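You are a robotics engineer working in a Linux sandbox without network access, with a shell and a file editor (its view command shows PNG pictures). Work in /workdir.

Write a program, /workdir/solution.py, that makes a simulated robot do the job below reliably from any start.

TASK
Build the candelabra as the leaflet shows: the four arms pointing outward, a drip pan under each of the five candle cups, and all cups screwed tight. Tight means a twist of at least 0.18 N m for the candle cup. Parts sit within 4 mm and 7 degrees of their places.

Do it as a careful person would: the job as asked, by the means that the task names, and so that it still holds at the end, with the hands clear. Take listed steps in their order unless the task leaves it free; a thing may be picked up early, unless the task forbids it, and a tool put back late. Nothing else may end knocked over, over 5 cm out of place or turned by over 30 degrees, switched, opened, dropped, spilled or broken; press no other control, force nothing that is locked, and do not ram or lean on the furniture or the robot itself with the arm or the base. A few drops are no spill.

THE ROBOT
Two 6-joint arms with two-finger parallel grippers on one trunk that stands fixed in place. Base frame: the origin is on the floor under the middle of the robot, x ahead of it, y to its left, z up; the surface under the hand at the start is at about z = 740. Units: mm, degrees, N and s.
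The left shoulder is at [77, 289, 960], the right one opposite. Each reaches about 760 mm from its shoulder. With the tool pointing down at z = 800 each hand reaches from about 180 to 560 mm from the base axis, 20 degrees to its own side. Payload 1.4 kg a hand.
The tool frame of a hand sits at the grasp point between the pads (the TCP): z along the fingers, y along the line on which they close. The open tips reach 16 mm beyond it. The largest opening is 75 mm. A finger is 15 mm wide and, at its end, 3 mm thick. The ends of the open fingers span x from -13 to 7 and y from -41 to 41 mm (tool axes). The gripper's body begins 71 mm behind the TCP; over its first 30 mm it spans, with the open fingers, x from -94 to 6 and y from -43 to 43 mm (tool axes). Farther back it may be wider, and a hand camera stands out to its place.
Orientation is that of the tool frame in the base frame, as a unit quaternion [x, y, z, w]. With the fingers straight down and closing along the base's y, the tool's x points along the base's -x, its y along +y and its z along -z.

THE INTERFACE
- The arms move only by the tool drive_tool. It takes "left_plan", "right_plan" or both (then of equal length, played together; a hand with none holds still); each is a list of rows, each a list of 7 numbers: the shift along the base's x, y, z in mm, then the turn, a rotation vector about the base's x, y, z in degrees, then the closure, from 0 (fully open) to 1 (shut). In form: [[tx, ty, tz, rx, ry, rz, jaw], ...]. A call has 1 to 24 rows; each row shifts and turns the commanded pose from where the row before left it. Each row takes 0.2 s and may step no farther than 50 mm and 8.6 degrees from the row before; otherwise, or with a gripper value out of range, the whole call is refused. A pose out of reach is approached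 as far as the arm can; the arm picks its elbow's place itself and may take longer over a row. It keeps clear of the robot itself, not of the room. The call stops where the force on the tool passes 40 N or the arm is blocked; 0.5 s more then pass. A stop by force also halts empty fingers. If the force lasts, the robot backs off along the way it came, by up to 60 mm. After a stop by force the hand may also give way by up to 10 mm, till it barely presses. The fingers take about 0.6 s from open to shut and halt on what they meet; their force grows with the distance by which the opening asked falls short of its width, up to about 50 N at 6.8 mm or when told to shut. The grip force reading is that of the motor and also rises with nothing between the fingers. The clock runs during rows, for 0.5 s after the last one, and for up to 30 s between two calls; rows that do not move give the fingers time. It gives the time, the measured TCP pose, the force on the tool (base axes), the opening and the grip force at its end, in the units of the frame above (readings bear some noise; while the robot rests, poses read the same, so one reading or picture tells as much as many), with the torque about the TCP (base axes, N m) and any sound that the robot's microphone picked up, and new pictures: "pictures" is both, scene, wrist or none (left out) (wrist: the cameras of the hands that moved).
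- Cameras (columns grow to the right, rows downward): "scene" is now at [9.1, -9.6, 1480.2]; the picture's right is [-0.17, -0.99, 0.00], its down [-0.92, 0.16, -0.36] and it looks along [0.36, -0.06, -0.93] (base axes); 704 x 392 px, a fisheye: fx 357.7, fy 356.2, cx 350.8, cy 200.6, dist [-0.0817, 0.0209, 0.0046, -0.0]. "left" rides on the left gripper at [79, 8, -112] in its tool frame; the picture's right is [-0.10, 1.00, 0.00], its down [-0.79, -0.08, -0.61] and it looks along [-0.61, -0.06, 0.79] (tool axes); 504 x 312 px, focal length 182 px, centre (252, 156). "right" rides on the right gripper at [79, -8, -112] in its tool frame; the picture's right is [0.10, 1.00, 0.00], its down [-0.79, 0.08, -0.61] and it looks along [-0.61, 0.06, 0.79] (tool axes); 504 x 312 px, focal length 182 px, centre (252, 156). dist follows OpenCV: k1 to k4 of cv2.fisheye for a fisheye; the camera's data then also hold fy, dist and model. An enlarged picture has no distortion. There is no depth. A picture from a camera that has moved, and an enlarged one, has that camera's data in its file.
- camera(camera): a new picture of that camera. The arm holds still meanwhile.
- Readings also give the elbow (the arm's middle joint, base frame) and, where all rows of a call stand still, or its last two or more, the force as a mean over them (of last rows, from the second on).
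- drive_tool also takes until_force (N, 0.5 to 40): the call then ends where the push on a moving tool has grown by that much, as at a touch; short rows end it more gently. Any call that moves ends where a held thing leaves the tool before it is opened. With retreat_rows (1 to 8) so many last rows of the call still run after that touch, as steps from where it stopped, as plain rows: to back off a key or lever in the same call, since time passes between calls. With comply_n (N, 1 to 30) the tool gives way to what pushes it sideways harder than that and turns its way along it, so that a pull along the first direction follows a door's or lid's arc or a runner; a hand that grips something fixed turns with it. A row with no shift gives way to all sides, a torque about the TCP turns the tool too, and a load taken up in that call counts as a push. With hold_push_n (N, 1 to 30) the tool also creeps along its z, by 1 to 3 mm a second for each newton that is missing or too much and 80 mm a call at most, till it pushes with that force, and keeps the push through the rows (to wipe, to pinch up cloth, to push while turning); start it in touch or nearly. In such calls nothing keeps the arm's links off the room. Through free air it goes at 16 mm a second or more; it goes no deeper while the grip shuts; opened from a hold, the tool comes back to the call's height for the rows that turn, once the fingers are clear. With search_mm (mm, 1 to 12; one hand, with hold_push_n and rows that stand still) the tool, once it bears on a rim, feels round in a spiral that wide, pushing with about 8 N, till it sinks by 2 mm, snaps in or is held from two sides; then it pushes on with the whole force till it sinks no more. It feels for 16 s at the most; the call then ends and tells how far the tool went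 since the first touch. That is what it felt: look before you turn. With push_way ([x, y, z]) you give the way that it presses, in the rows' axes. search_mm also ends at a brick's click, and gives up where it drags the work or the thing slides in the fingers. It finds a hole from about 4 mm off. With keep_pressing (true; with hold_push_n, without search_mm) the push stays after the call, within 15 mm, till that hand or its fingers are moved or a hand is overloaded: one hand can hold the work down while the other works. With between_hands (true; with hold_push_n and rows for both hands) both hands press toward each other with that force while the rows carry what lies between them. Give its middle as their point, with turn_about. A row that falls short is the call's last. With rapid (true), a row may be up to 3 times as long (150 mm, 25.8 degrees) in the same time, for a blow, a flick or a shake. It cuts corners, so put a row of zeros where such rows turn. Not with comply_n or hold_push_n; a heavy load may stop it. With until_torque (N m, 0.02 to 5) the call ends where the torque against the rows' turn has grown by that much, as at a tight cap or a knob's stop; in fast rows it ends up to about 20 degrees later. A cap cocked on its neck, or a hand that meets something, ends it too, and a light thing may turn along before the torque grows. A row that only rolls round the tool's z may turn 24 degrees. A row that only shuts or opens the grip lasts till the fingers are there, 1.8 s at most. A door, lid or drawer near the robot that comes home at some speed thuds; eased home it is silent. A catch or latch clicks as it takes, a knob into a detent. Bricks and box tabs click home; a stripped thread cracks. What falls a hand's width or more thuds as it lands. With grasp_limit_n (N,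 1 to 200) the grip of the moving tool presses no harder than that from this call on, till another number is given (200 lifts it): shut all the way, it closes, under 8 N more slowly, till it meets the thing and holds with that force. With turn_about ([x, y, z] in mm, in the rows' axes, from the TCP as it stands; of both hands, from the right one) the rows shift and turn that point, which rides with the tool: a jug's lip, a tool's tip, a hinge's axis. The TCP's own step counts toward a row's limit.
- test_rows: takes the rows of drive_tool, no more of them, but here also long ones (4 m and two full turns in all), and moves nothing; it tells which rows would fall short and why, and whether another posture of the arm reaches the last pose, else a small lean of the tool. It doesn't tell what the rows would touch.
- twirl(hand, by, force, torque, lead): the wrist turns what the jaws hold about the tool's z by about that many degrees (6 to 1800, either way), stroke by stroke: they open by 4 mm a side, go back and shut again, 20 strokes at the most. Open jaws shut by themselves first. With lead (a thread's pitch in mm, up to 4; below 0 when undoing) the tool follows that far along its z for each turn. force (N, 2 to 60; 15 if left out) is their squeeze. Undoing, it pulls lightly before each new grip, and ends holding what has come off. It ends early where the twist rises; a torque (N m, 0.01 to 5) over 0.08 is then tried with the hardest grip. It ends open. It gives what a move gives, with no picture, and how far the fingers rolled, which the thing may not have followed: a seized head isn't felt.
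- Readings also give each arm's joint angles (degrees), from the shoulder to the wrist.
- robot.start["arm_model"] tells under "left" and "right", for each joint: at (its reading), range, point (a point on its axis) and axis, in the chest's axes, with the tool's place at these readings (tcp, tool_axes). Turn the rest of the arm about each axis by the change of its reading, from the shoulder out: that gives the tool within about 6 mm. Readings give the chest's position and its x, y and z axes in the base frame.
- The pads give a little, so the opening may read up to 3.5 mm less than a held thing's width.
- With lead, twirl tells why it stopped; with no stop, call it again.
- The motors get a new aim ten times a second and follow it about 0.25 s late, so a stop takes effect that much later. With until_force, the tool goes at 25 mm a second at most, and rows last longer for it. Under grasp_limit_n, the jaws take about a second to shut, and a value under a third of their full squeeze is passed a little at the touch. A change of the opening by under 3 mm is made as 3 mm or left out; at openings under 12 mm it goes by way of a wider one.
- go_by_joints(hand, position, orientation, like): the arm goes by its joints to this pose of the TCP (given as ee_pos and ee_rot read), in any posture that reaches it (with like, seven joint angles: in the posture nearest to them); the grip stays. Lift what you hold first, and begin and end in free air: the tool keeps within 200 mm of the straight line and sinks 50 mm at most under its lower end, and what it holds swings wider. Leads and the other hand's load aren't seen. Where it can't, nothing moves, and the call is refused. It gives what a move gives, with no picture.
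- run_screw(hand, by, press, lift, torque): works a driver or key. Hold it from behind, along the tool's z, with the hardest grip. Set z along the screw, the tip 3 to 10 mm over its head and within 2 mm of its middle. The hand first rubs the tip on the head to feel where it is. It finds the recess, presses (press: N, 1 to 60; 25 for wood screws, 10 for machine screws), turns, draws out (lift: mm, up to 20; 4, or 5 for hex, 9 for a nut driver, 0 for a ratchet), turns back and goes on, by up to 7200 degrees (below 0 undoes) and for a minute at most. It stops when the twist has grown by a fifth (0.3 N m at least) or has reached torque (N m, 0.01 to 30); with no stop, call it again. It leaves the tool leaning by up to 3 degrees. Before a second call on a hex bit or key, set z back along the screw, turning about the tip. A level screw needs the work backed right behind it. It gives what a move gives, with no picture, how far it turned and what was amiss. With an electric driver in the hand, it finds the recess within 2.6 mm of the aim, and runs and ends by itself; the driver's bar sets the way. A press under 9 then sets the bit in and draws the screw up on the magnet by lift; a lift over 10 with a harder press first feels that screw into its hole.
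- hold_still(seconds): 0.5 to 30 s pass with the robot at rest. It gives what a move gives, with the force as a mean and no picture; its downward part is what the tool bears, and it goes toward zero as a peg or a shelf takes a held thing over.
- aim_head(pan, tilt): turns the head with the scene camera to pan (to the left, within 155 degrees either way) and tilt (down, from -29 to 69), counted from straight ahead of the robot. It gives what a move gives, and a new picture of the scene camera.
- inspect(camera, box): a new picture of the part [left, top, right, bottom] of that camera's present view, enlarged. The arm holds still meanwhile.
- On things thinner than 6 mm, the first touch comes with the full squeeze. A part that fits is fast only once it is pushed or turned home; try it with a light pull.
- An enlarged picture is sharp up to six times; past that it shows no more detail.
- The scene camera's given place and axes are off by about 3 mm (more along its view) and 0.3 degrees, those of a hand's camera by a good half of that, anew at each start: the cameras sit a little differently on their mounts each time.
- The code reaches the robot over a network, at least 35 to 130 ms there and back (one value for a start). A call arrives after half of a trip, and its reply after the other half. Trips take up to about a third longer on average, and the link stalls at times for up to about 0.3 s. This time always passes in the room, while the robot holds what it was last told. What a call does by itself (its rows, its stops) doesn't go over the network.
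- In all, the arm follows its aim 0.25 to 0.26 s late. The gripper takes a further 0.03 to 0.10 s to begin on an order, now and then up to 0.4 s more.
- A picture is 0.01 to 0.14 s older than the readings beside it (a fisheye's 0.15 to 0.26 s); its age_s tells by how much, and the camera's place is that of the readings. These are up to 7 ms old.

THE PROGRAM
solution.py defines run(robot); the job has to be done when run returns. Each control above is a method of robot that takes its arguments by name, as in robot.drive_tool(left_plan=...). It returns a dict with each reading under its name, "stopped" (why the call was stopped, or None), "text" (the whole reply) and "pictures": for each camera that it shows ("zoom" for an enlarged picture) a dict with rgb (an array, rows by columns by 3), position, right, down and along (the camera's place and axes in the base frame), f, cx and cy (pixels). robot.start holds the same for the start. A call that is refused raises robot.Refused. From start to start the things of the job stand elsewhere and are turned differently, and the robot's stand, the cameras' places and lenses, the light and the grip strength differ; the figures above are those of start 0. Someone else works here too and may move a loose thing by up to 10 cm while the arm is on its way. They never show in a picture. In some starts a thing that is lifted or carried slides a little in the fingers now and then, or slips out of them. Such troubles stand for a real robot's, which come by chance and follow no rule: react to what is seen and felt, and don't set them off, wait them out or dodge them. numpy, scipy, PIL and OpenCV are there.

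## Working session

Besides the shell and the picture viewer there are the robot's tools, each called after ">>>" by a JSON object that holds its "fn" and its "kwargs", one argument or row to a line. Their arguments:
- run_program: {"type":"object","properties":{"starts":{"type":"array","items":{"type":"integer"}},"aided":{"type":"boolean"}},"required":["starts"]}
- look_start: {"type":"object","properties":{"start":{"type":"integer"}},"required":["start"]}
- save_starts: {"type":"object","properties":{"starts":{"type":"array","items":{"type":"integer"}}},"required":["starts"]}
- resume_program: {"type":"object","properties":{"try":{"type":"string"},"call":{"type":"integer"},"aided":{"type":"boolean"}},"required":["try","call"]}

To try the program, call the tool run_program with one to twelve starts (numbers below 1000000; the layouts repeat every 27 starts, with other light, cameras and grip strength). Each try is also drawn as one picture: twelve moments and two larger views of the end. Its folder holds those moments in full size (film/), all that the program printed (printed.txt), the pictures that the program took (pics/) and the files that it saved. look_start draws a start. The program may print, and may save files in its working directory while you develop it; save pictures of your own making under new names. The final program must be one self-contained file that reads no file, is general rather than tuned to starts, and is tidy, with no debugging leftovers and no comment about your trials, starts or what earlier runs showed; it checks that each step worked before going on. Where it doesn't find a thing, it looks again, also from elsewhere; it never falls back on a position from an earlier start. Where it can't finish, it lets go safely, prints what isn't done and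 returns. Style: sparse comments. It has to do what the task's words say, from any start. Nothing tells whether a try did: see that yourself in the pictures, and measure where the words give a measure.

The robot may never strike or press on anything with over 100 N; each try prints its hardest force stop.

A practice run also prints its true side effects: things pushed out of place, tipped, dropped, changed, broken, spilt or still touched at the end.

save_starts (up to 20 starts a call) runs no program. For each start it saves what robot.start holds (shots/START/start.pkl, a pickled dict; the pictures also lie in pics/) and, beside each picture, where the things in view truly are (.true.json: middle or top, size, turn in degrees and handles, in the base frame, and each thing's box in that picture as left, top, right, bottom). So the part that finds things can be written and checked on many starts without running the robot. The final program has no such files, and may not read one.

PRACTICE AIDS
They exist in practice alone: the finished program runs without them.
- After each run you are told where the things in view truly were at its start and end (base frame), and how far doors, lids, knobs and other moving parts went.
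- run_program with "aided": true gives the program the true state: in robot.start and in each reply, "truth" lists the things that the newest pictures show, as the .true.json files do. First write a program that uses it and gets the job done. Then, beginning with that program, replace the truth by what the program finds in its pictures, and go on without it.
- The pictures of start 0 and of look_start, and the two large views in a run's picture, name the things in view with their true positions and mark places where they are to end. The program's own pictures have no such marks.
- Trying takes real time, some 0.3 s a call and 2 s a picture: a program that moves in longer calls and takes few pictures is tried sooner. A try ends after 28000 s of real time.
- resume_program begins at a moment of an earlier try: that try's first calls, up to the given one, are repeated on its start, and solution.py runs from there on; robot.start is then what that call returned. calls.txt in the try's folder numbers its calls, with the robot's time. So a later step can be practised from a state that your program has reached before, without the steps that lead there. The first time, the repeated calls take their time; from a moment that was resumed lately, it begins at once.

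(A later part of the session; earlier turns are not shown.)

```bash
cd /workdir/dev; wc -l *.py; cat mk.sh; cat head.py kin.py hand.py
```

```text
    46 an1.py
    15 an10.py
    24 an2.py
    14 an3.py
    91 an4.py
    19 an5.py
    45 an6.py
    16 an7.py
    32 an8.py
    15 an9.py
    60 base.py
   270 bench.py
    12 dbg.py
    29 dims0.py
    53 dj.py
    15 e1.py
    23 e2.py
    36 e3.py
   181 finder.py
   204 hand.py
    11 head.py
   369 job.py
   105 kin.py
    17 lay.py
    10 ld.py
    13 lg.py
    68 mock.py
    44 parts.py
   117 plans.py
    19 pv.py
    38 rec.py
   101 shapes.py
    15 t.py
    13 t2.py
    10 t3.py
   174 vision.py
   133 world.py
    75 x1.py
    15 x2.py
    13 x3.py
    26 x4.py
    24 x5.py
    32 x6.py
    11 x7.py
  2653 total
#!/bin/bash
cd /workdir/dev; cat head.py kin.py shapes.py > ../solution.py; printf '\n\n' >> ../solution.py; cat vision.py parts.py world.py hand.py finder.py plans.py bench.py job.py "$@" >> ../solution.py; python3 -m py_compile ../solution.py; rm -rf ../__pycache__
import itertools
from collections import namedtuple

import cv2
import numpy as np
from scipy import ndimage
from scipy.linalg import block_diag
from scipy.optimize import linear_sum_assignment
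from scipy.spatial import ConvexHull, cKDTree
from scipy.spatial.transform import Rotation as Rot

UP = np.array([0.0, 0.0, 1.0])
JOINTS = [0, 1, 3, 4, 5, 6]


def rot(v):
    """Rotation matrix of a rotation vector in radians."""
    a = float(np.sqrt(v[0] * v[0] + v[1] * v[1] + v[2] * v[2]))
    if a < 1e-12:
        return np.eye(3)
    x, y, z = v[0] / a, v[1] / a, v[2] / a
    k = np.array([[0, -z, y], [z, 0, -x], [-y, x, 0]])
    return np.eye(3) + np.sin(a) * k + (1 - np.cos(a)) * k @ k


def rotvec(m):
    return Rot.from_matrix(m).as_rotvec()


def rz(deg):
    return rot([0, 0, np.radians(deg)])


def ry(deg):
    return rot([0, np.radians(deg), 0])


def pose(r, p):
    t = np.eye(4)
    t[:3, :3] = r
    t[:3, 3] = p
    return t


def inv(t):
    return pose(t[:3, :3].T, -t[:3, :3].T @ t[:3, 3])


def tool_rot(heading, lean):
    """Fingers down, leaning forward by lean, with the hand camera behind them along heading."""
    return rz(heading) @ ry(180 - lean)


def bearing(v):
    return np.degrees(np.arctan2(v[..., 1], v[..., 0]))


def wrapped(deg):
    return (deg + 180) % 360 - 180


class Chain:
    """An arm: a yaw joint, three pitch joints, a side joint and a roll joint."""

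    def __init__(self, model, chest):
        self.at = np.array(model["at"])[JOINTS]
        self.range = np.array(model["range"])[JOINTS]
        self.point = np.array(model["point"])[JOINTS] + chest
        axis = np.array(model["axis"])[JOINTS]
        self.axis = axis / np.linalg.norm(axis, axis=1, keepdims=True)
        u, _, vt = np.linalg.svd(np.array(model["tool_axes"]).T)
        self.tool = pose(u @ vt, np.array(model["tcp"]) + chest)
        wrist = self.point[5] + self.axis[5] * (self.axis[5] @ (self.point[4] - self.point[5]))
        self.wrist = (wrist - self.tool[:3, 3]) @ self.tool[:3, :3]
        out = np.cross(self.axis[1], UP)
        self.links = np.diff((np.vstack([self.point[:4], wrist]) @ (out + 1j * UP)))
        self.sense = np.sign([self.axis[0, 2], 1, 1, 1, np.cross(self.axis[4], self.tool[:3, 2]) @ self.axis[1],
                              self.axis[5] @ self.tool[:3, 2]])
        self.zero = self.angles(self.tool[None])[0]

    def forward(self, q):
        r, p = np.eye(3), np.zeros(3)
        points, axes = [], []
        for a, c, d in zip(self.axis, self.point, np.radians(q - self.at)):
            points.append(r @ c + p)
            axes.append(r @ a)
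            s = rot(a * d)
            p = p + r @ (c - s @ c)
            r = r @ s
        return pose(r, p) @ self.tool, np.array(points), np.array(axes)

    def angles(self, goals):
        wrist = goals[:, :3, 3] + goals[:, :3, :3] @ self.wrist - self.point[0]
        yaw = np.arctan2(wrist[:, 1], wrist[:, 0])
        out = np.stack([np.cos(yaw), np.sin(yaw), 0 * yaw], 1)
        side, z = np.cross(UP, out), goals[:, :3, 2]
        plane = out + 1j * UP
        way = (z * plane).sum(1)
        reach = (wrist * plane).sum(1) - self.links[0] - abs(self.links[3]) * way / (abs(way) + 1e-9)
        a, b, c = abs(self.links[1]), abs(self.links[2]), abs(reach)
        with np.errstate(invalid="ignore"):
            upper = np.angle(reach) + np.arccos((a * a + c * c - b * b) / (2 * a * c))
            bend = np.pi - np.arccos((a * a + b * b - c * c) / (2 * a * b))
        hinge = np.cross(side, z)
        roll = np.arctan2((hinge * goals[:, :3, 1]).sum(1), -(hinge * goals[:, :3, 0]).sum(1))
        return np.degrees(np.stack([yaw, -upper, bend, upper - bend - np.angle(way), np.arcsin((z * side).sum(1)), roll], 1))

    def solve(self, goals):
        """The joint angles for tool poses, whatever the joints' ranges; NaN where too far away."""
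        middle = self.range.mean(1)
        q = middle + wrapped(self.at + self.sense * (self.angles(goals.reshape(-1, 4, 4)) - self.zero) - middle)
        return q.reshape(*goals.shape[:-2], 6)

    def room(self, q):
        """How many degrees the tightest joint has left."""
        return np.nan_to_num((np.minimum(q - self.range[:, 0], self.range[:, 1] - q) - [0, 0, 12, 0, 12, 0]).min(-1), nan=-99)


OPEN = 75.0


def hull_planes(corners, count=12):
    planes = np.unique(np.round(ConvexHull(corners).equations, 4), axis=0)
    return planes[np.arange(count) % len(planes)]


def hand_pieces():
    """Convex pieces of the hand in tool axes: their corners, and the finger that each rides on."""
    pieces = []
    for side in (1, -1):
        for pair in ((0, 1), (1, 3), (3, 4), (4, 7)):
            pieces.append(([(x, side * y, z) for z, a, b, i, o in FINGER[list(pair)] for x in (a, b) for y in (i, o)], side))
    for x, y, z in [((-94, 6), 44, (-66, -92)), ((-94, -14), 31, (-92, -115)), ((-76, -13), 31, (-115, -200)),
                    ((-15, 79), 10, (-116, -136)), ((63, 95), 24, (-95, -130)), ((-100, 10), 50, (-200, -300))]:
        pieces.append((list(itertools.product(x, (-y, y), z)), 0))
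    return np.array([p for p, _ in pieces], float), np.array([side for _, side in pieces])


CORNERS, RIDES = hand_pieces()
PLANES = np.array([hull_planes(c) for c in CORNERS])


def hand_planes(narrow, wide):
    """The pieces' faces, with the fingers swept between two openings."""
    planes = PLANES.copy()
    slide = planes[..., 1] * RIDES[:, None] / 2
    planes[..., 3] -= np.maximum(slide * narrow, slide * wide)
    return planes


def hand_gaps(points, narrow, wide):
    """Roughly how far points in tool axes are from the hand, with more allowed for away from the tips."""
    planes = hand_planes(narrow, wide)
    return (planes[..., :3] @ points.T + planes[..., 3:]).max(1).min(0) + 0.03 * np.minimum(points[:, 2], 0)


def hand_gap(at, points, narrow, wide, most=8):
    points = apply(inv(at), points)
    near = (np.abs(points - [-2, 0, -142]) < np.array([104, max(56, wide / 2 + 28), 160]) + most).all(1)
    return hand_gaps(points[near], narrow, wide).min(initial=most)


def hand_shell():
    """Points a little outside the open hand."""
    grid = np.mgrid[-130:130:14, -98:99:14, -300:50:14].reshape(3, -1).T
    return grid[np.abs(hand_gaps(grid, 0, OPEN) - 8) < 7]


SHELL = hand_shell()


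def hand_corners(at, width):
    return apply(at, (CORNERS + RIDES[:, None, None] * [0, width / 2, 0]).reshape(-1, 3))


def crossed(planes, points, eye, margin):
    """Which rays from the points to the eye pass through one of the convex pieces."""
    a = planes[..., :3] @ points.T + planes[..., 3:] - margin
    b = (planes[..., :3] @ eye + planes[..., 3] - margin)[..., None]
    t = a / np.where(a == b, 1e-9, a - b)
    enter = np.where(a > 0, np.where(b > 0, 2, t), 0).max(1)
    leave = np.where((a <= 0) & (b > 0), t, 1).min(1)
    return (enter < leave).any(0)


def row_between(a, b):
    return np.r_[b[:3, 3] - a[:3, 3], np.degrees(rotvec(b[:3, :3] @ a[:3, :3].T))]


def gap_between(a, b):
    return np.linalg.norm(row_between(a, b).reshape(2, 3), axis=1)


def moved(t, shift):
    t = t.copy()
    t[..., :3, 3] += shift
    return t


def raised(t, dz):
    return moved(t, dz * UP)


class Hand(Body):
    """An arm whose true pose is its reading plus joint offsets, sag and a passing rest."""

    REST = spread(1.2, 0.35)
    JITTER = spread(0.3, 0.12)

    def __init__(self, robot, belief, side):
        self.robot, self.side, self.sign = robot, side, 1 if side == "left" else -1
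        self.chain = Chain(robot.start["arm_model"][side], np.array(robot.start["chest position"]))
        self.error, self.strain, self.opening, self.held, self.grasped = np.zeros(21), np.zeros(3), OPEN, None, 0
        self.belief, self.parent, self.middle = belief, None, np.zeros(3)
        self.slot = belief.add(self, block_diag(np.eye(6) * 1.8 ** 2, np.eye(6), np.eye(3) * 9, self.REST))
        self.rest = slice(self.slot.stop - 6, self.slot.stop)
        self.take(robot.start)
        mount = inv(self.read) @ camera_pose(robot.start["pictures"][side])
        self.camera = Camera(robot, belief, side, self, mount, spread([1.9, 1.2, 2.1], 0.2))

    def take(self, reply):
        side = self.side
        self.read = pose(Rot.from_quat(reply[side + "_ee_rot"]).as_matrix(), reply[side + "_ee_pos"])
        self.q = np.array(reply[side + "_joint angles"])[JOINTS]
        self.width = reply[side + "_gripper_width"]
        self.force, self.torque = np.array(reply[side + "_ft_force"]), np.array(reply[side + "_torque"])
        self.basis = self.error_basis(self.q)
        self.correct(0)

    def error_basis(self, q):
        t, points, axes = self.chain.forward(q)
        jac = np.radians(np.vstack([np.cross(axes, t[:3, 3] - points).T, axes.T]))
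        load = np.cross(axes, apply(t, np.array([-35, 0, -110])) - points)[:, 2] / 300
        return np.hstack([jac, jac * load, np.eye(6)[:, :3], np.eye(6)])

    def correct(self, x):
        self.error = self.error + x
        self.local = shifted(self.basis @ self.error, self.read[:3, 3]) @ self.read
        self.offsets = self.error[:6]

    def twist(self, pivot):
        h = np.zeros((6, len(self.belief.cov)))
        h[:, self.slot] = lever(np.eye(3), self.local[:3, 3], pivot) @ self.basis
        return h

    def reading_for(self, goal):
        q = self.joints_for(goal)
        x = self.error_basis(self.q if np.isnan(q).any() else q) @ self.error
        return pose(rot(-x[3:]) @ goal[:3, :3], goal[:3, 3] - x[:3])

    def joints_for(self, goals):
        """Nearly the joint readings that put the hand at the goals."""
        return self.chain.solve(goals) - self.offsets

    def covers(self, points, eye, own):
        back = inv(self.pose)
        planes = hand_planes(self.width, self.width)
        return crossed(planes[:9] if own else planes, apply(back, points), apply(back, eye), 0.6 if own else 3)

    def note(self, reply):
        before = self.read
        self.take(reply)
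        mm, deg = gap_between(before, self.read)
        keep = np.exp(-(mm / 200) ** 2 - (deg / 45) ** 2)
        self.correct(np.r_[np.zeros(15), self.error[15:] * (keep - 1)])
        self.belief.fade(self.rest, keep, (1 - keep ** 2) * self.REST + min(1, mm / 10 + deg / 2) * self.JITTER)
        return reply

    def play(self, rows, **options):
        """Plays rows, each with an opening if it has seven numbers; tells why it was stopped."""
        for i in range(0, len(rows), 24):
            plan, before = [], self.read[:3, 3]
            for row in rows[i:i + 24]:
                self.opening = row[6] if len(row) > 6 else self.opening
                plan.append([*map(float, row[:6]), float(np.clip(1 - self.opening / OPEN, 0, 1))])
            reply = self.note(self.robot.drive_tool(**{self.side + "_plan": plan}, **options))
            if reply["stopped"]:
                self.strain = np.zeros(3)
                return reply["stopped"]
            self.strain = self.strain + np.sum(plan, 0)[:3] + before - self.read[:3, 3]
        return None

    def follow(self, readings, mm, deg, **options):
        """Steps from the present reading through the given ones, so a steady sag is made up for."""
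        rows = []
        for a, b in zip([self.read, *readings], readings):
            count = int(np.ceil(max(*gap_between(a, b) / [mm, deg], 0.01)))
            rows += [row_between(a, b) / count] * count
        return self.play(rows, **options)

    def move(self, *goals, mm=12, deg=4, **options):
        return self.follow([self.reading_for(goal) for goal in goals], mm, deg, **options)

    def settle(self, goal, mm, deg=0.7, point=np.zeros(3)):
        """Corrects the pose till the point, in tool axes, is that near its place."""
        strain = self.strain
        for _ in range(4):
            near = np.linalg.norm((apply(goal, point) - apply(self.pose, point)) * [1, 1, 0.6]) < mm
            if near and gap_between(self.pose, goal)[1] < deg or np.linalg.norm(self.strain - strain) > 5:
                break
            self.move(goal, mm=8)

    def relax(self, strain):
        """Takes back the part of the command that only pressed."""
        self.move(moved(self.pose, strain - self.strain))

    def lower(self, depth, push=3.5):
        """Goes down by the depth, or till the load rests on something with that push."""
        bottom, strain, bias = self.pose[2, 3] - depth, self.strain, self.force[2]
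        if depth > 12:
            self.move(raised(self.pose, 7 - depth), mm=5, until_force=push + 6)
        while self.pose[2, 3] > bottom + 0.7:
            lag = (strain - self.strain)[2]
            if lag > 4 + push or lag > 1.5 and self.force[2] - bias > push:
                return self.relax(strain - [0, 0, 1])
            if self.move(raised(self.pose, -min(2.5, self.pose[2, 3] - bottom))):
                break

    def grip(self, opening, **options):
        return self.play([np.r_[np.zeros(6), opening]] * 2, **options)
```

```bash
cd /workdir/dev; cat plans.py parts.py
```

```text
# Where the pads take a part: x and z on it, how far the tips go past that, its width there, and a cost.
GRIPS = {
    "foot": [(0, 112, 13, 5.6, 0), (0, 135, 13, 5.6, 3), (0, 160, 13, 5.6, 8)],
    "stem": [(0, 18, 10, 30.4, 0)], "bead": [(0, 11, 7, 35, 0)], "hub": [(0, 15, 10, 46.3, 0)],
    "neck": [(0, 16.5, 7, 22.2, 0)], "pan": [(0, 12, 7.5, 48, 0)], "cup": [(0, 25, 12, 29, 0)],
    "arm": [(32, 15, 9, 7.2, 0.5), (26, 18, 11, 7.2, 0), (39, 14, 8, 7.2, 1.5), (21, 23, 12, 7.2, 0), (STUD, 33, 8, 16, 7)],
}
LEANS = {"foot": 38, "stem": 40, "bead": 32, "hub": 22, "arm": 22, "neck": 20, "pan": 15, "cup": 12}
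TURNS = np.arange(0, 360, 10)
SPINS = np.array([pose(rz(turn), 0) for turn in TURNS])
ROD = 180.0

# A goal's ways are rows of poses that a part passes through, each beginning with its last.
Goal = namedtuple("Goal", "ways costs")
Choice = namedtuple("Choice", "cost index opening")
Plan = namedtuple("Plan", "cost hand tool width opening")


def aligned(t, axis):
    """The pose turned the least so that its z lies along the axis."""
    c = np.cross(t[:3, 2], axis)
    size = np.linalg.norm(c) + 1e-9
    return pose(rot(c / size * np.arctan2(size, t[:3, 2] @ axis)) @ t[:3, :3], t[:3, 3])


def swung(t, about, deg):
    return about @ pose(rz(deg), 0) @ inv(about) @ t


def standoff(t, height=62):
    return moved(t, height * (UP - 0.6 * t[..., :3, 2] * [1, 1, 0]))


def grasp_pose(contact, past, across, lean):
    """The tool pose that closes along across, with the contact mid-pad and the tips that far below it."""
    c, s = np.cos(np.radians(lean)), np.sin(np.radians(lean))
    depth = (past - c - 4 * abs(s)) / (c + 0.35 * s)
    x = np.cross(UP, across) / np.linalg.norm(across[:2])
    r = np.array([x, across, np.cross(x, across)]).T @ ry(-lean)
    return pose(r, contact - r @ [1 - 0.35 * depth, 0, 15 - depth]) if depth > 2.5 else None


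def grasps(thing):
    """Ways to take a thing, cheapest first: a cost, tool poses alike but for a turn about its axis, and a width."""
    t, cloud, found = thing.pose, thing.cloud, []
    standing = abs(t[2, 2]) > 0.8
    spins = t @ SPINS @ inv(t) if standing and thing.shape.round else np.eye(4)[None]
    for x, z, past, width, cost in GRIPS[thing.kind]:
        across = t[:3, int(x != STUD)] if standing or not thing.shape.round else np.cross(t[:3, 2], UP)
        across = across / np.linalg.norm(across)
        if abs(across[2]) > 0.6:
            continue
        for side, lean, (depth, extra) in itertools.product((1, -1)[:1 + (len(spins) == 1)], range(-40, 56, 5),
                                                            ((past, 0), (6.4, 3), (4.5, 7))):
            tool = grasp_pose(apply(t, np.array([x, 0, z])), depth, side * across, lean)
            if tool is not None and lean >= -15 - 25 * (not standing) and hand_gap(tool, cloud, width, width) > -1.2:
                awkward = abs(lean - LEANS[thing.kind]) / 6 if standing else abs(lean) / 20
                found.append((cost + extra + awkward, spins @ tool, width))
    return sorted(found, key=lambda g: g[0])


def clearance(at, points, narrow, wide, most=8):
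    """How far the hand would be from the points and the table; only its tips may come close to that."""
    heights = hand_corners(at, wide)[:, 2] - TABLE
    tips, body = heights[:64].min(), heights[64:].min()
    return min(hand_gap(at, points, narrow, wide, most), 3 * tips - 5, tips + 4, body - 6)


def cheapest(hand, ways, costs, points, width, loaded, bound=np.inf, spare=1.0):
    """Of the ways, each a row of tool poses, the one that best leaves room for the joints and the hand."""
    q = hand.joints_for(ways)
    room = hand.chain.room(q).min(1)
    costs = np.where(room > 4 * spare, costs + 0.6 * np.maximum(14 - room, 0) + np.abs(q[:, 0, 5]) / 40, np.inf)
    best = Choice(bound, None, None)
    for i in np.argsort(costs):
        if costs[i] >= best.cost:
            break
        for slack in (16, 10):
            gap = slack / 2
            for at in ways[i]:
                if gap > 1.5 * spare:
                    gap = min(gap, clearance(at, points, width + slack * (not loaded), width + slack))
            if gap > 1.5 * spare and costs[i] + 48 / gap - 6 < best.cost:
                best = Choice(costs[i] + 48 / gap - 6, i, width + slack)
            if gap >= 5:
                break
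    return best


class Seat:
    """A part's place on another one; it begins to go on at the height entry."""

    def __init__(self, kind, parent, place, entry):
        self.kind, self.parent, self.place, self.entry, self.thing = kind, parent, place, entry, None

    @property
    def pose(self):
        return self.parent.pose @ self.place

    def offset(self, thing):
        """How far the thing is beside and above the seat, and its tilt."""
        t = inv(self.pose) @ thing.pose
        return np.linalg.norm(t[:2, 3]), t[2, 3], np.degrees(np.arccos(min(t[2, 2], 1)))

    def goal(self):
        ways, costs = [], []
        for turn in [0] if self.kind == "arm" else TURNS:
            t = self.pose @ pose(rz(turn), 0)
            # A part on the rod may slide the last of its way; a cup gets its first turn.
            for drop in np.arange(0, np.clip(self.entry - 30, 1, 65), 8):
                ways.append([raised(t, h) for h in np.linspace(drop, self.entry + 30, 4)]
                            + [swung(t, t, deg) for deg in (-25, -50) if self.kind == "cup"])
                # The hub's sockets lie best on the diagonals.
                costs.append(drop / 8 + (self.kind == "hub") * abs(bearing(t[:3, 0]) % 90 - 45) / 6)
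        return Goal(np.array(ways), np.array(costs))


PROFILES = {
    "foot": [(0, 0), (57.9, 0), (57.9, 4.5), (54.5, 7.4), (46.4, 14), (30, 18), (16.3, 23.4), (10.6, 28.1), (13, 29.1),
             (13.9, 34), (2.82, 34), (2.82, 178.6), (1.95, 180), (0, 180)],
    "stem": [(4.5, 0), (12, 0), (12, 3), (8.4, 5.5), (14, 13.4), (15.2, 17.1), (14.6, 21), (13.6, 26.5), (8.5, 36.3),
             (8.8, 38), (10.9, 41.9), (11, 45), (3.3, 45), (3.3, 1.2), (4.5, 0)],
    "bead": [(4, 0), (10, 0), (16.2, 3.3), (17.5, 5.3), (17.5, 12.7), (16.2, 14.7), (10, 18), (3.3, 18), (3.3, 0.9), (4, 0)],
    "hub": [(3.3, 0), (22.7, 0), (22.9, 2.5), (23.15, 4.3), (23.15, 21.7), (22.9, 23.5), (22.7, 26), (3.3, 26), (3.3, 0)],
    "neck": [(4.5, 0), (19.5, 0), (19.5, 2.9), (9.5, 7.6), (9.2, 10.6), (11.1, 16.5), (10.7, 19), (7.1, 28.5), (9, 33),
             (9, 36), (3.3, 36), (3.3, 1), (4.5, 0)],
    "pan": [(4.5, 0), (13.5, 0), (22.9, 4), (24, 12.7), (22.1, 12.7), (20.7, 4.7), (3.4, 4.7), (3.4, 0.8), (4.5, 0)],
    "cup": [(0, 11), (3.2, 11), (3.2, 1.2), (4.1, 0), (9, 0), (9, 2.7), (8, 5.6), (12.9, 13.3), (13, 28.2), (14.3, 30.7),
            (14.5, 33), (10.7, 33), (10.1, 15.4), (0, 15.4)],
}
SOCKET, STUD = 14.4, 62.3
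FINIAL = [(0, 0), (2.9, 0), (4.1, 4), (2.1, 9.1), (3, 16.8), (7.9, 25.9), (8, 33.8), (7, 36.4), (8.5, 40), (2.86, 40),
          (2.86, 50.5), (2, 52), (0, 52)]
SCROLL = [(9, 28), (16.9, 27.4), (22.4, 23.2), (29.4, 15.7), (39.2, 13.7), (47.6, 14.4), (57, 22.8)]
CURL = [(18.4, 27.8), (26.2, 32.2), (33.5, 30.7), (37.2, 27), (36, 22.5), (33.2, 21.5)]
# Sections of a finger in tool axes: z, front x, back x, inner and outer y from the pad.
FINGER = np.array([(-66, 6.3, -93, 4.2, 26), (-51, 6.3, -82, 4.2, 23), (-39, 6.3, -59.3, 3.5, 18.4), (-24, 6.6, -44.4, 2.4, 11.3),
                   (-9, 6.2, -25.7, 0.5, 6.8), (7, 6.2, -12.1, 0, 4.2), (14.4, 6, -4.5, 0, 2.8), (16, 5, -3, 0, 2.5)])


def finger(side):
    rings = np.array([[(a, side * o, z), (b, side * o, z), (b, side * i, z), (a, side * i, z)] for z, a, b, i, o in FINGER[2:-1]])
    shape = Shape([np.concatenate([rings, rings[-1:].mean(1, keepdims=True).repeat(4, 1)])[:, ::side]], crease=60)
    shape.half[:] = 0
    return shape


def make_shapes():
    extra = {"bead": [lathe([(10.02, 17.9), (10, 18), (9, 18)])],
             "hub": [pocket(4.22, 4.22, 26, 3, SOCKET * i, SOCKET * j) for i, j in ((1, 0), (0, 1), (-1, 0), (0, -1))]}
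    shapes = {kind: turned(profile, extra.get(kind, ())) for kind, profile in PROFILES.items()}
    peg = prism([(0, 0, 0), (2.9, 2.9, 0), (4, 4, 1.5), (4, 4, 24), (0, 0, 24)])
    shapes["arm"] = Shape([lathe(FINIAL, STUD, 32), peg, block(6.3, 4, 24, 31.4, 2.5), tube(SCROLL, 3.6), tube(CURL, 1.8, 12)])
    shapes["rack"] = Shape([block(50, 80, 0, 18), *(pocket(37.5, 4.5, 18, 3, 0, y) for y in (-60, -20, 20, 60))])
    shapes["rack"].cloud = np.vstack([shapes["rack"].cloud, np.mgrid[-48:49:4, -78:79:4, 18:19].reshape(3, -1).T])
    return shapes


SHAPES = make_shapes()
```

```bash
cd /workdir/dev; cat bench.py
```

```text
AREA = np.array([(x, y, TABLE) for x in (180, 470, 800) for y in (-760, 0, 760)])
PLATFORM = np.mgrid[110:161:50, -415:416:18, 865:894:28].reshape(3, -1).T.astype(float)


class Failed(Exception):
    pass


def placed(things):
    return [(t.shape, t.pose) for t in things]


def walls(table):
    """Points over the table's far and side edges."""
    corners = cv2.boxPoints(cv2.minAreaRect(table[:, :2].astype(np.float32)))
    edges = sorted(zip(corners, np.roll(corners, 1, 0)), key=lambda e: e[0][0] + e[1][0])[1:]
    return np.array([(*p, z) for a, b in edges for p in np.linspace(a, b, 36) for z in np.arange(TABLE, TABLE + 330, 35)])


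class Bench:
    """The robot and what it knows of the table."""

    def __init__(self, robot):
        self.robot, self.belief, self.things = robot, Belief(), []
        self.hands = [Hand(robot, self.belief, side) for side in ("left", "right")]
        self.head = Body(self.belief, None, camera_pose(robot.start["pictures"]["scene"]), spread(0, 0))
        self.scene = Camera(robot, self.belief, "scene", self.head, np.eye(4), spread([2.5, 2.5, 4], 0.3))
        self.table, self.leaflet, self.fixtures, self.site = None, None, PLATFORM, np.array([345, 0, TABLE])

    def other(self, hand):
        return self.hands[hand is self.hands[0]]

    def loose(self, *kinds):
        return [t for t in self.things if not t.parent and t.kind in (kinds or GRIPS)]

    def inside(self, p):
        """How far a point is within the table's edge."""
        return cv2.pointPolygonTest(self.table[:, :2].astype(np.float32), (float(p[0]), float(p[1])), True)

    def blind(self, points, view):
        return np.any([h.covers(points, view.at[:3, 3], h.camera is view.camera) for h in self.hands], 0)

    def picture(self, camera, points, margin):
        view = camera.view(points, margin)
        view.blind = self.blind
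        return view

    def relative(self, body, other, pivot):
        h = body.twist(pivot) - other.twist(pivot)
        return h, h @ self.belief.cov @ h.T

    def match(self, view, body, group, others=(), prior=None, least=0.5):
        """Lays a body's shapes over a picture; a good fit corrects it and the camera."""
        view.at, pivot = view.camera.pose, body.centre
        h, cov = self.relative(body, view.camera, pivot)
        prior = 1.5 * cov + spread(0.4, 0.4) if prior is None else prior
        fit = locate([view], group, pivot, prior, others)
        fit.good = fit.quality > least and fit.support > 4 and fit.x @ np.linalg.solve(prior, fit.x) < 30
        if fit.good:
            sharp = np.linalg.inv(fit.cov)
            info = sharp - np.linalg.inv(prior)
            # Errors of the shape and of the edges do not average out, least of all in depth.
            trust = 1 / (1 + np.trace(info[:3, :3]) * (0.1 ** 2 + (0.3 / view.scale(pivot)) ** 2) / 2)
            depth = np.r_[pivot - view.at[:3, 3], 0, 0, 0] * 0.2 / max(shape.radius for shape, _ in group)
            damp = trust * np.linalg.inv(np.eye(6) + trust * info @ np.outer(depth, depth))
            self.belief.update(h, damp @ info, damp @ sharp @ fit.x)
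        return fit

    def see(self, view, thing, prior=None, whole=False):
        parts = [t for t in self.things if t is thing or whole and t.built]
        return self.match(view, thing, placed(parts), placed(t for t in self.things if t not in parts), prior).good

    def look(self, camera, thing, margin=10):
        return self.see(self.picture(camera, thing.cloud, margin), thing)

    def calibrate(self, hand):
        """Finds how the hand's camera sits from its view of the fingers."""
        group = [(finger(s), hand.pose @ pose(np.eye(3), [0, s * hand.width / 2, 0])) for s in (1, -1)]
        view = hand.camera.view(np.vstack([apply(t, shape.cloud) for shape, t in group]), 2)
        self.match(view, hand, group, least=0.4)

    def take_stock(self, view):
        """Checks the known things against a large picture, and adds or moves them to fit it."""
        finder = Finder(view)
        if self.table is None:
            self.table, self.leaflet = finder.furniture()
            self.fixtures = np.vstack([PLATFORM, self.leaflet, walls(self.table)])
        finder.prepare(self.table, self.leaflet)
        unseen = [t for t in self.things if not t.parent and not self.see(view, t)]
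        gone = [t for t in unseen if finder.gone(t.shape, t.pose)]
        found = finder.search([(t.kind, t.pose) for t in self.things if t not in unseen])
        racks = [s.pose for s in found if s.kind == "rack"] + [t.pose for t in self.loose("rack")]
        for kind, t, doubt, _ in sorted(found, key=lambda s: -s.rank):
            if kind == "arm" and any((np.abs(apply(inv(r) @ t, SHAPES[kind].cloud)[:, :2]) < [51, 81]).all(1).any() for r in racks):
                doubt = PROPPED
            vague = doubt + spread([30, 30, 0], 0)
            alike = [u for u in unseen if u.kind == kind]
            if sum(u.kind == kind for u in self.things) < COUNTS[kind] and not any(np.linalg.norm(u.pose[:3, 3] - t[:3, 3]) < 30 for u in alike):
                thing = Thing(self.belief, kind, t, vague)
                self.things.append(thing)
            elif alike:
                thing = min(alike, key=lambda u: np.linalg.norm(u.pose[:3, 3] - t[:3, 3]) - 100 * (u in gone))
                unseen.remove(thing)
                thing.put(None, pose(thing.pose[:3, :3], t[:3, 3]) if thing.built else t, vague)
            else:
                continue
            if not self.match(view, thing, placed([thing]), placed(u for u in self.things if u is not thing), doubt, 0.35).good:
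                thing.put(None, thing.local, doubt)
        self.things = [t for t in self.things if t.built or t not in unseen or t not in gone]

    def survey(self, pan=0):
        for hand in self.hands:
            self.travel(hand, pose(tool_rot(18 * hand.sign, 45), [240, 370 * hand.sign, TABLE + 410]))
        self.head.local = camera_pose(self.robot.aim_head(pan=pan, tilt=60)["pictures"]["scene"])
        self.take_stock(self.scene.panorama(AREA, 4))

    def post(self, hand):
        """Where an idle hand waits and watches the work."""
        return pose(tool_rot(-52 * hand.sign, 47), self.site + [-50, 255 * hand.sign, 245])

    def park(self, hand):
        if gap_between(hand.pose, self.post(hand))[0] > 20:
            hand.opening = OPEN
            self.travel(hand, self.post(hand))

    def obstacles(self, idle, skip):
        """Points on everything but one thing, with the idle hand at that pose."""
        return np.vstack([self.fixtures, apply(idle, SHELL), *(t.cloud for t in self.things if t is not skip)])

    def lifted(self, hand, t, height):
        """Joints for a pose at that height, drawn in toward the shoulder as far as it takes."""
        inward = (hand.chain.point[0] - t[:3, 3]) * [1, 1, 0]
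        for share in (0, 0.05, 0.1, 0.17, 0.25, 0.35):
            q = hand.joints_for(moved(t, share * inward + (height - t[2, 3]) * UP))
            if hand.chain.room(q) > 0:
                return q
        return None

    def travel(self, hand, goal):
        """Goes to the goal by the lowest clear way."""
        end = hand.chain.solve(hand.reading_for(goal))
        if hand.chain.room(end) < -4:
            raise Failed("a pose was out of reach")
        points, start = self.obstacles(self.other(hand).pose, hand.held), hand.pose
        tree, widths = cKDTree(points), sorted([hand.width, hand.width if hand.held else hand.opening])

        def gap(at):
            least = clearance(at, points, *widths, 24)
            if hand.held:
                load = apply(at @ hand.held.local, hand.held.shape.cloud)
                least = min(least, load[:, 2].min() - TABLE, tree.query(load, distance_upper_bound=24)[0].min())
            return least

        first, last, best = gap(start), gap(goal), (np.inf, None)
        for height in TABLE + np.array([0, 90, 130, 180, 230, 270, 310, 350]):
            stops = [hand.q, *(self.lifted(hand, t, height) for t in (start, goal) if t[2, 3] < height - 5), end]
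            stops = [q for q in stops if q is not None]
            way = [q for a, b in zip(stops, stops[1:])
                   for q in np.linspace(a, b, int(np.linalg.norm((b - a) / [4.5, 4.5, 5, 8, 8, 8])) + 2)][1:]
            readings, lack = [hand.chain.forward(q)[0] for q in way], 0
            for q, reading in zip(way, readings):
                at = shifted(hand.error_basis(q) @ hand.error, reading[:3, 3]) @ reading
                wanted = min(22, first - 3 + 0.15 * gap_between(at, start)[0], last - 3 + 0.15 * gap_between(at, goal)[0])
                lack = max(lack, wanted - gap(at))
            best = min(best, (lack, readings), key=lambda b: b[0])
            if lack <= 0:
                break
        if best[0] > 14:
            raise Failed("no way was clear")
        if hand.follow(best[1], 45, 8.4):
            raise Failed("a move was stopped")
        hand.settle(goal, 3, 1.5)

    def plan(self, thing, goals):
        """For each goal the cheapest grasp that serves both here and there."""
        best, families = [Plan(np.inf, None, None, None, None)] * len(goals), grasps(thing)
        for hand in sorted(self.hands, key=lambda h: -h.sign * thing.centre[1]):
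            others = self.obstacles(self.post(self.other(hand)), thing)
            every = np.vstack([others, thing.cloud])
            every = every[np.linalg.norm(every - thing.centre, axis=1) < 420]
            for cost, tools, width in families:
                bound = max(plan.cost for plan in best)
                start = cheapest(hand, np.stack([standoff(tools, h) for h in (0, 20, 40, 62)], 1), cost, every, width, False, bound)
                for k, goal in enumerate(goals if start.opening else ()):
                    end = cheapest(hand, goal.ways @ inv(thing.pose) @ tools[0], start.cost + goal.costs, others, width, True, best[k].cost)
                    if end.opening:
                        best[k] = Plan(end.cost, hand, tools[start.index], width, start.opening)
        return best

    def ending(self, hand, goal):
        """The best way to the goal for what the hand holds: the thing's last pose, and the opening to let go with."""
        points = self.obstacles(self.post(self.other(hand)), hand.held)
        end = cheapest(hand, goal.ways @ inv(hand.held.local), goal.costs, points, hand.grasped, True, spare=0.1)
        if not end.opening:
            raise Failed(f"the {hand.held.kind} was badly held")
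        return goal.ways[end.index, 0], end.opening

    def check_hold(self, hand):
        """Finds anew how the thing sits in the fingers."""
        thing = hand.held
        if hand.width > hand.grasped / 2:
            view = self.picture(hand.camera, thing.cloud, 12)
            for doubt in (spread(0.7, 1.5), spread([4, 1, 4], [4, 12, 4])):
                thing.loosen(doubt)
                if self.see(view, thing):
                    return
        raise Failed(f"the {thing.kind} slipped")

    def take(self, thing, plan):
        """Shuts the fingers on a thing, guided by the hand's camera."""
        hand, then = plan.hand, thing.pose

        def grasp():
            now = thing.pose
            if thing.shape.round:
                now = aligned(pose(then[:3, :3], now[:3, 3]), now[:3, 2])
            return now @ inv(then) @ plan.tool

        self.park(self.other(hand))
        hand.opening = plan.opening
        self.travel(hand, standoff(grasp()))
        for height, margin in ((18, 35), (0, 10)):
            view = self.picture(hand.camera, thing.cloud, margin)
            if not self.see(view, thing):
                thing.loosen(spread([6, 6, 0], [0, 0, 8]))
                if not self.see(view, thing):
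                    raise Failed(f"the {thing.kind} was not in its place")
            for near in self.things:
                if height and near is not thing and not near.parent and np.linalg.norm(near.centre - thing.centre) < 50 + near.shape.radius:
                    self.see(view, near)
            if clearance(grasp(), self.obstacles(self.other(hand).pose, thing), plan.opening, plan.opening) < 0:
                raise Failed(f"something was too near the {thing.kind}")
            if hand.move(standoff(grasp(), height), mm=12 if height else 6):
                raise Failed(f"the hand met something by the {thing.kind}")
        hand.settle(grasp(), 1.2, 1)
        local = inv(hand.pose) @ thing.pose
        hand.grip(0, grasp_limit_n=200)
        if not -4.5 < hand.width - plan.width < 3:
            hand.grip(plan.opening)
            raise Failed(f"the fingers missed the {thing.kind}")
        thing.put(hand, local, spread([1.2, 1, 1.2], [1.5, 3, 1.5]))
        hand.held, hand.grasped = thing, plan.width

    def pick(self, thing, plan):
        self.take(thing, plan)
        plan.hand.move(raised(plan.hand.pose, 14), standoff(plan.hand.pose))
        self.check_hold(plan.hand)

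    def release(self, hand, opening, parent, local, doubt, rise):
        thing, hand.held = hand.held, None
        hand.grip(opening)
        thing.put(parent, local, doubt)
        hand.move(raised(hand.pose, rise), mm=16)

    def stand(self, hand, opening):
        """Lets go of a thing that rests on the table, and checks that it stands."""
        thing = hand.held
        self.release(hand, opening, None, pose(aligned(thing.pose, UP)[:3, :3], [*thing.pose[:2, 3], TABLE]), ON_TABLE, 50)
        if not self.look(hand.camera, thing, 20):
            raise Failed(f"the {thing.kind} did not stay where it was put")

    def put_down(self, hand, goal):
        spot, opening = self.ending(hand, goal)
        self.travel(hand, raised(spot, 55) @ inv(hand.held.local))
        self.check_hold(hand)
        hand.settle(raised(spot, 6) @ inv(hand.held.local), 1.5, 0.5)
        hand.lower(12)
        self.stand(hand, opening)
```

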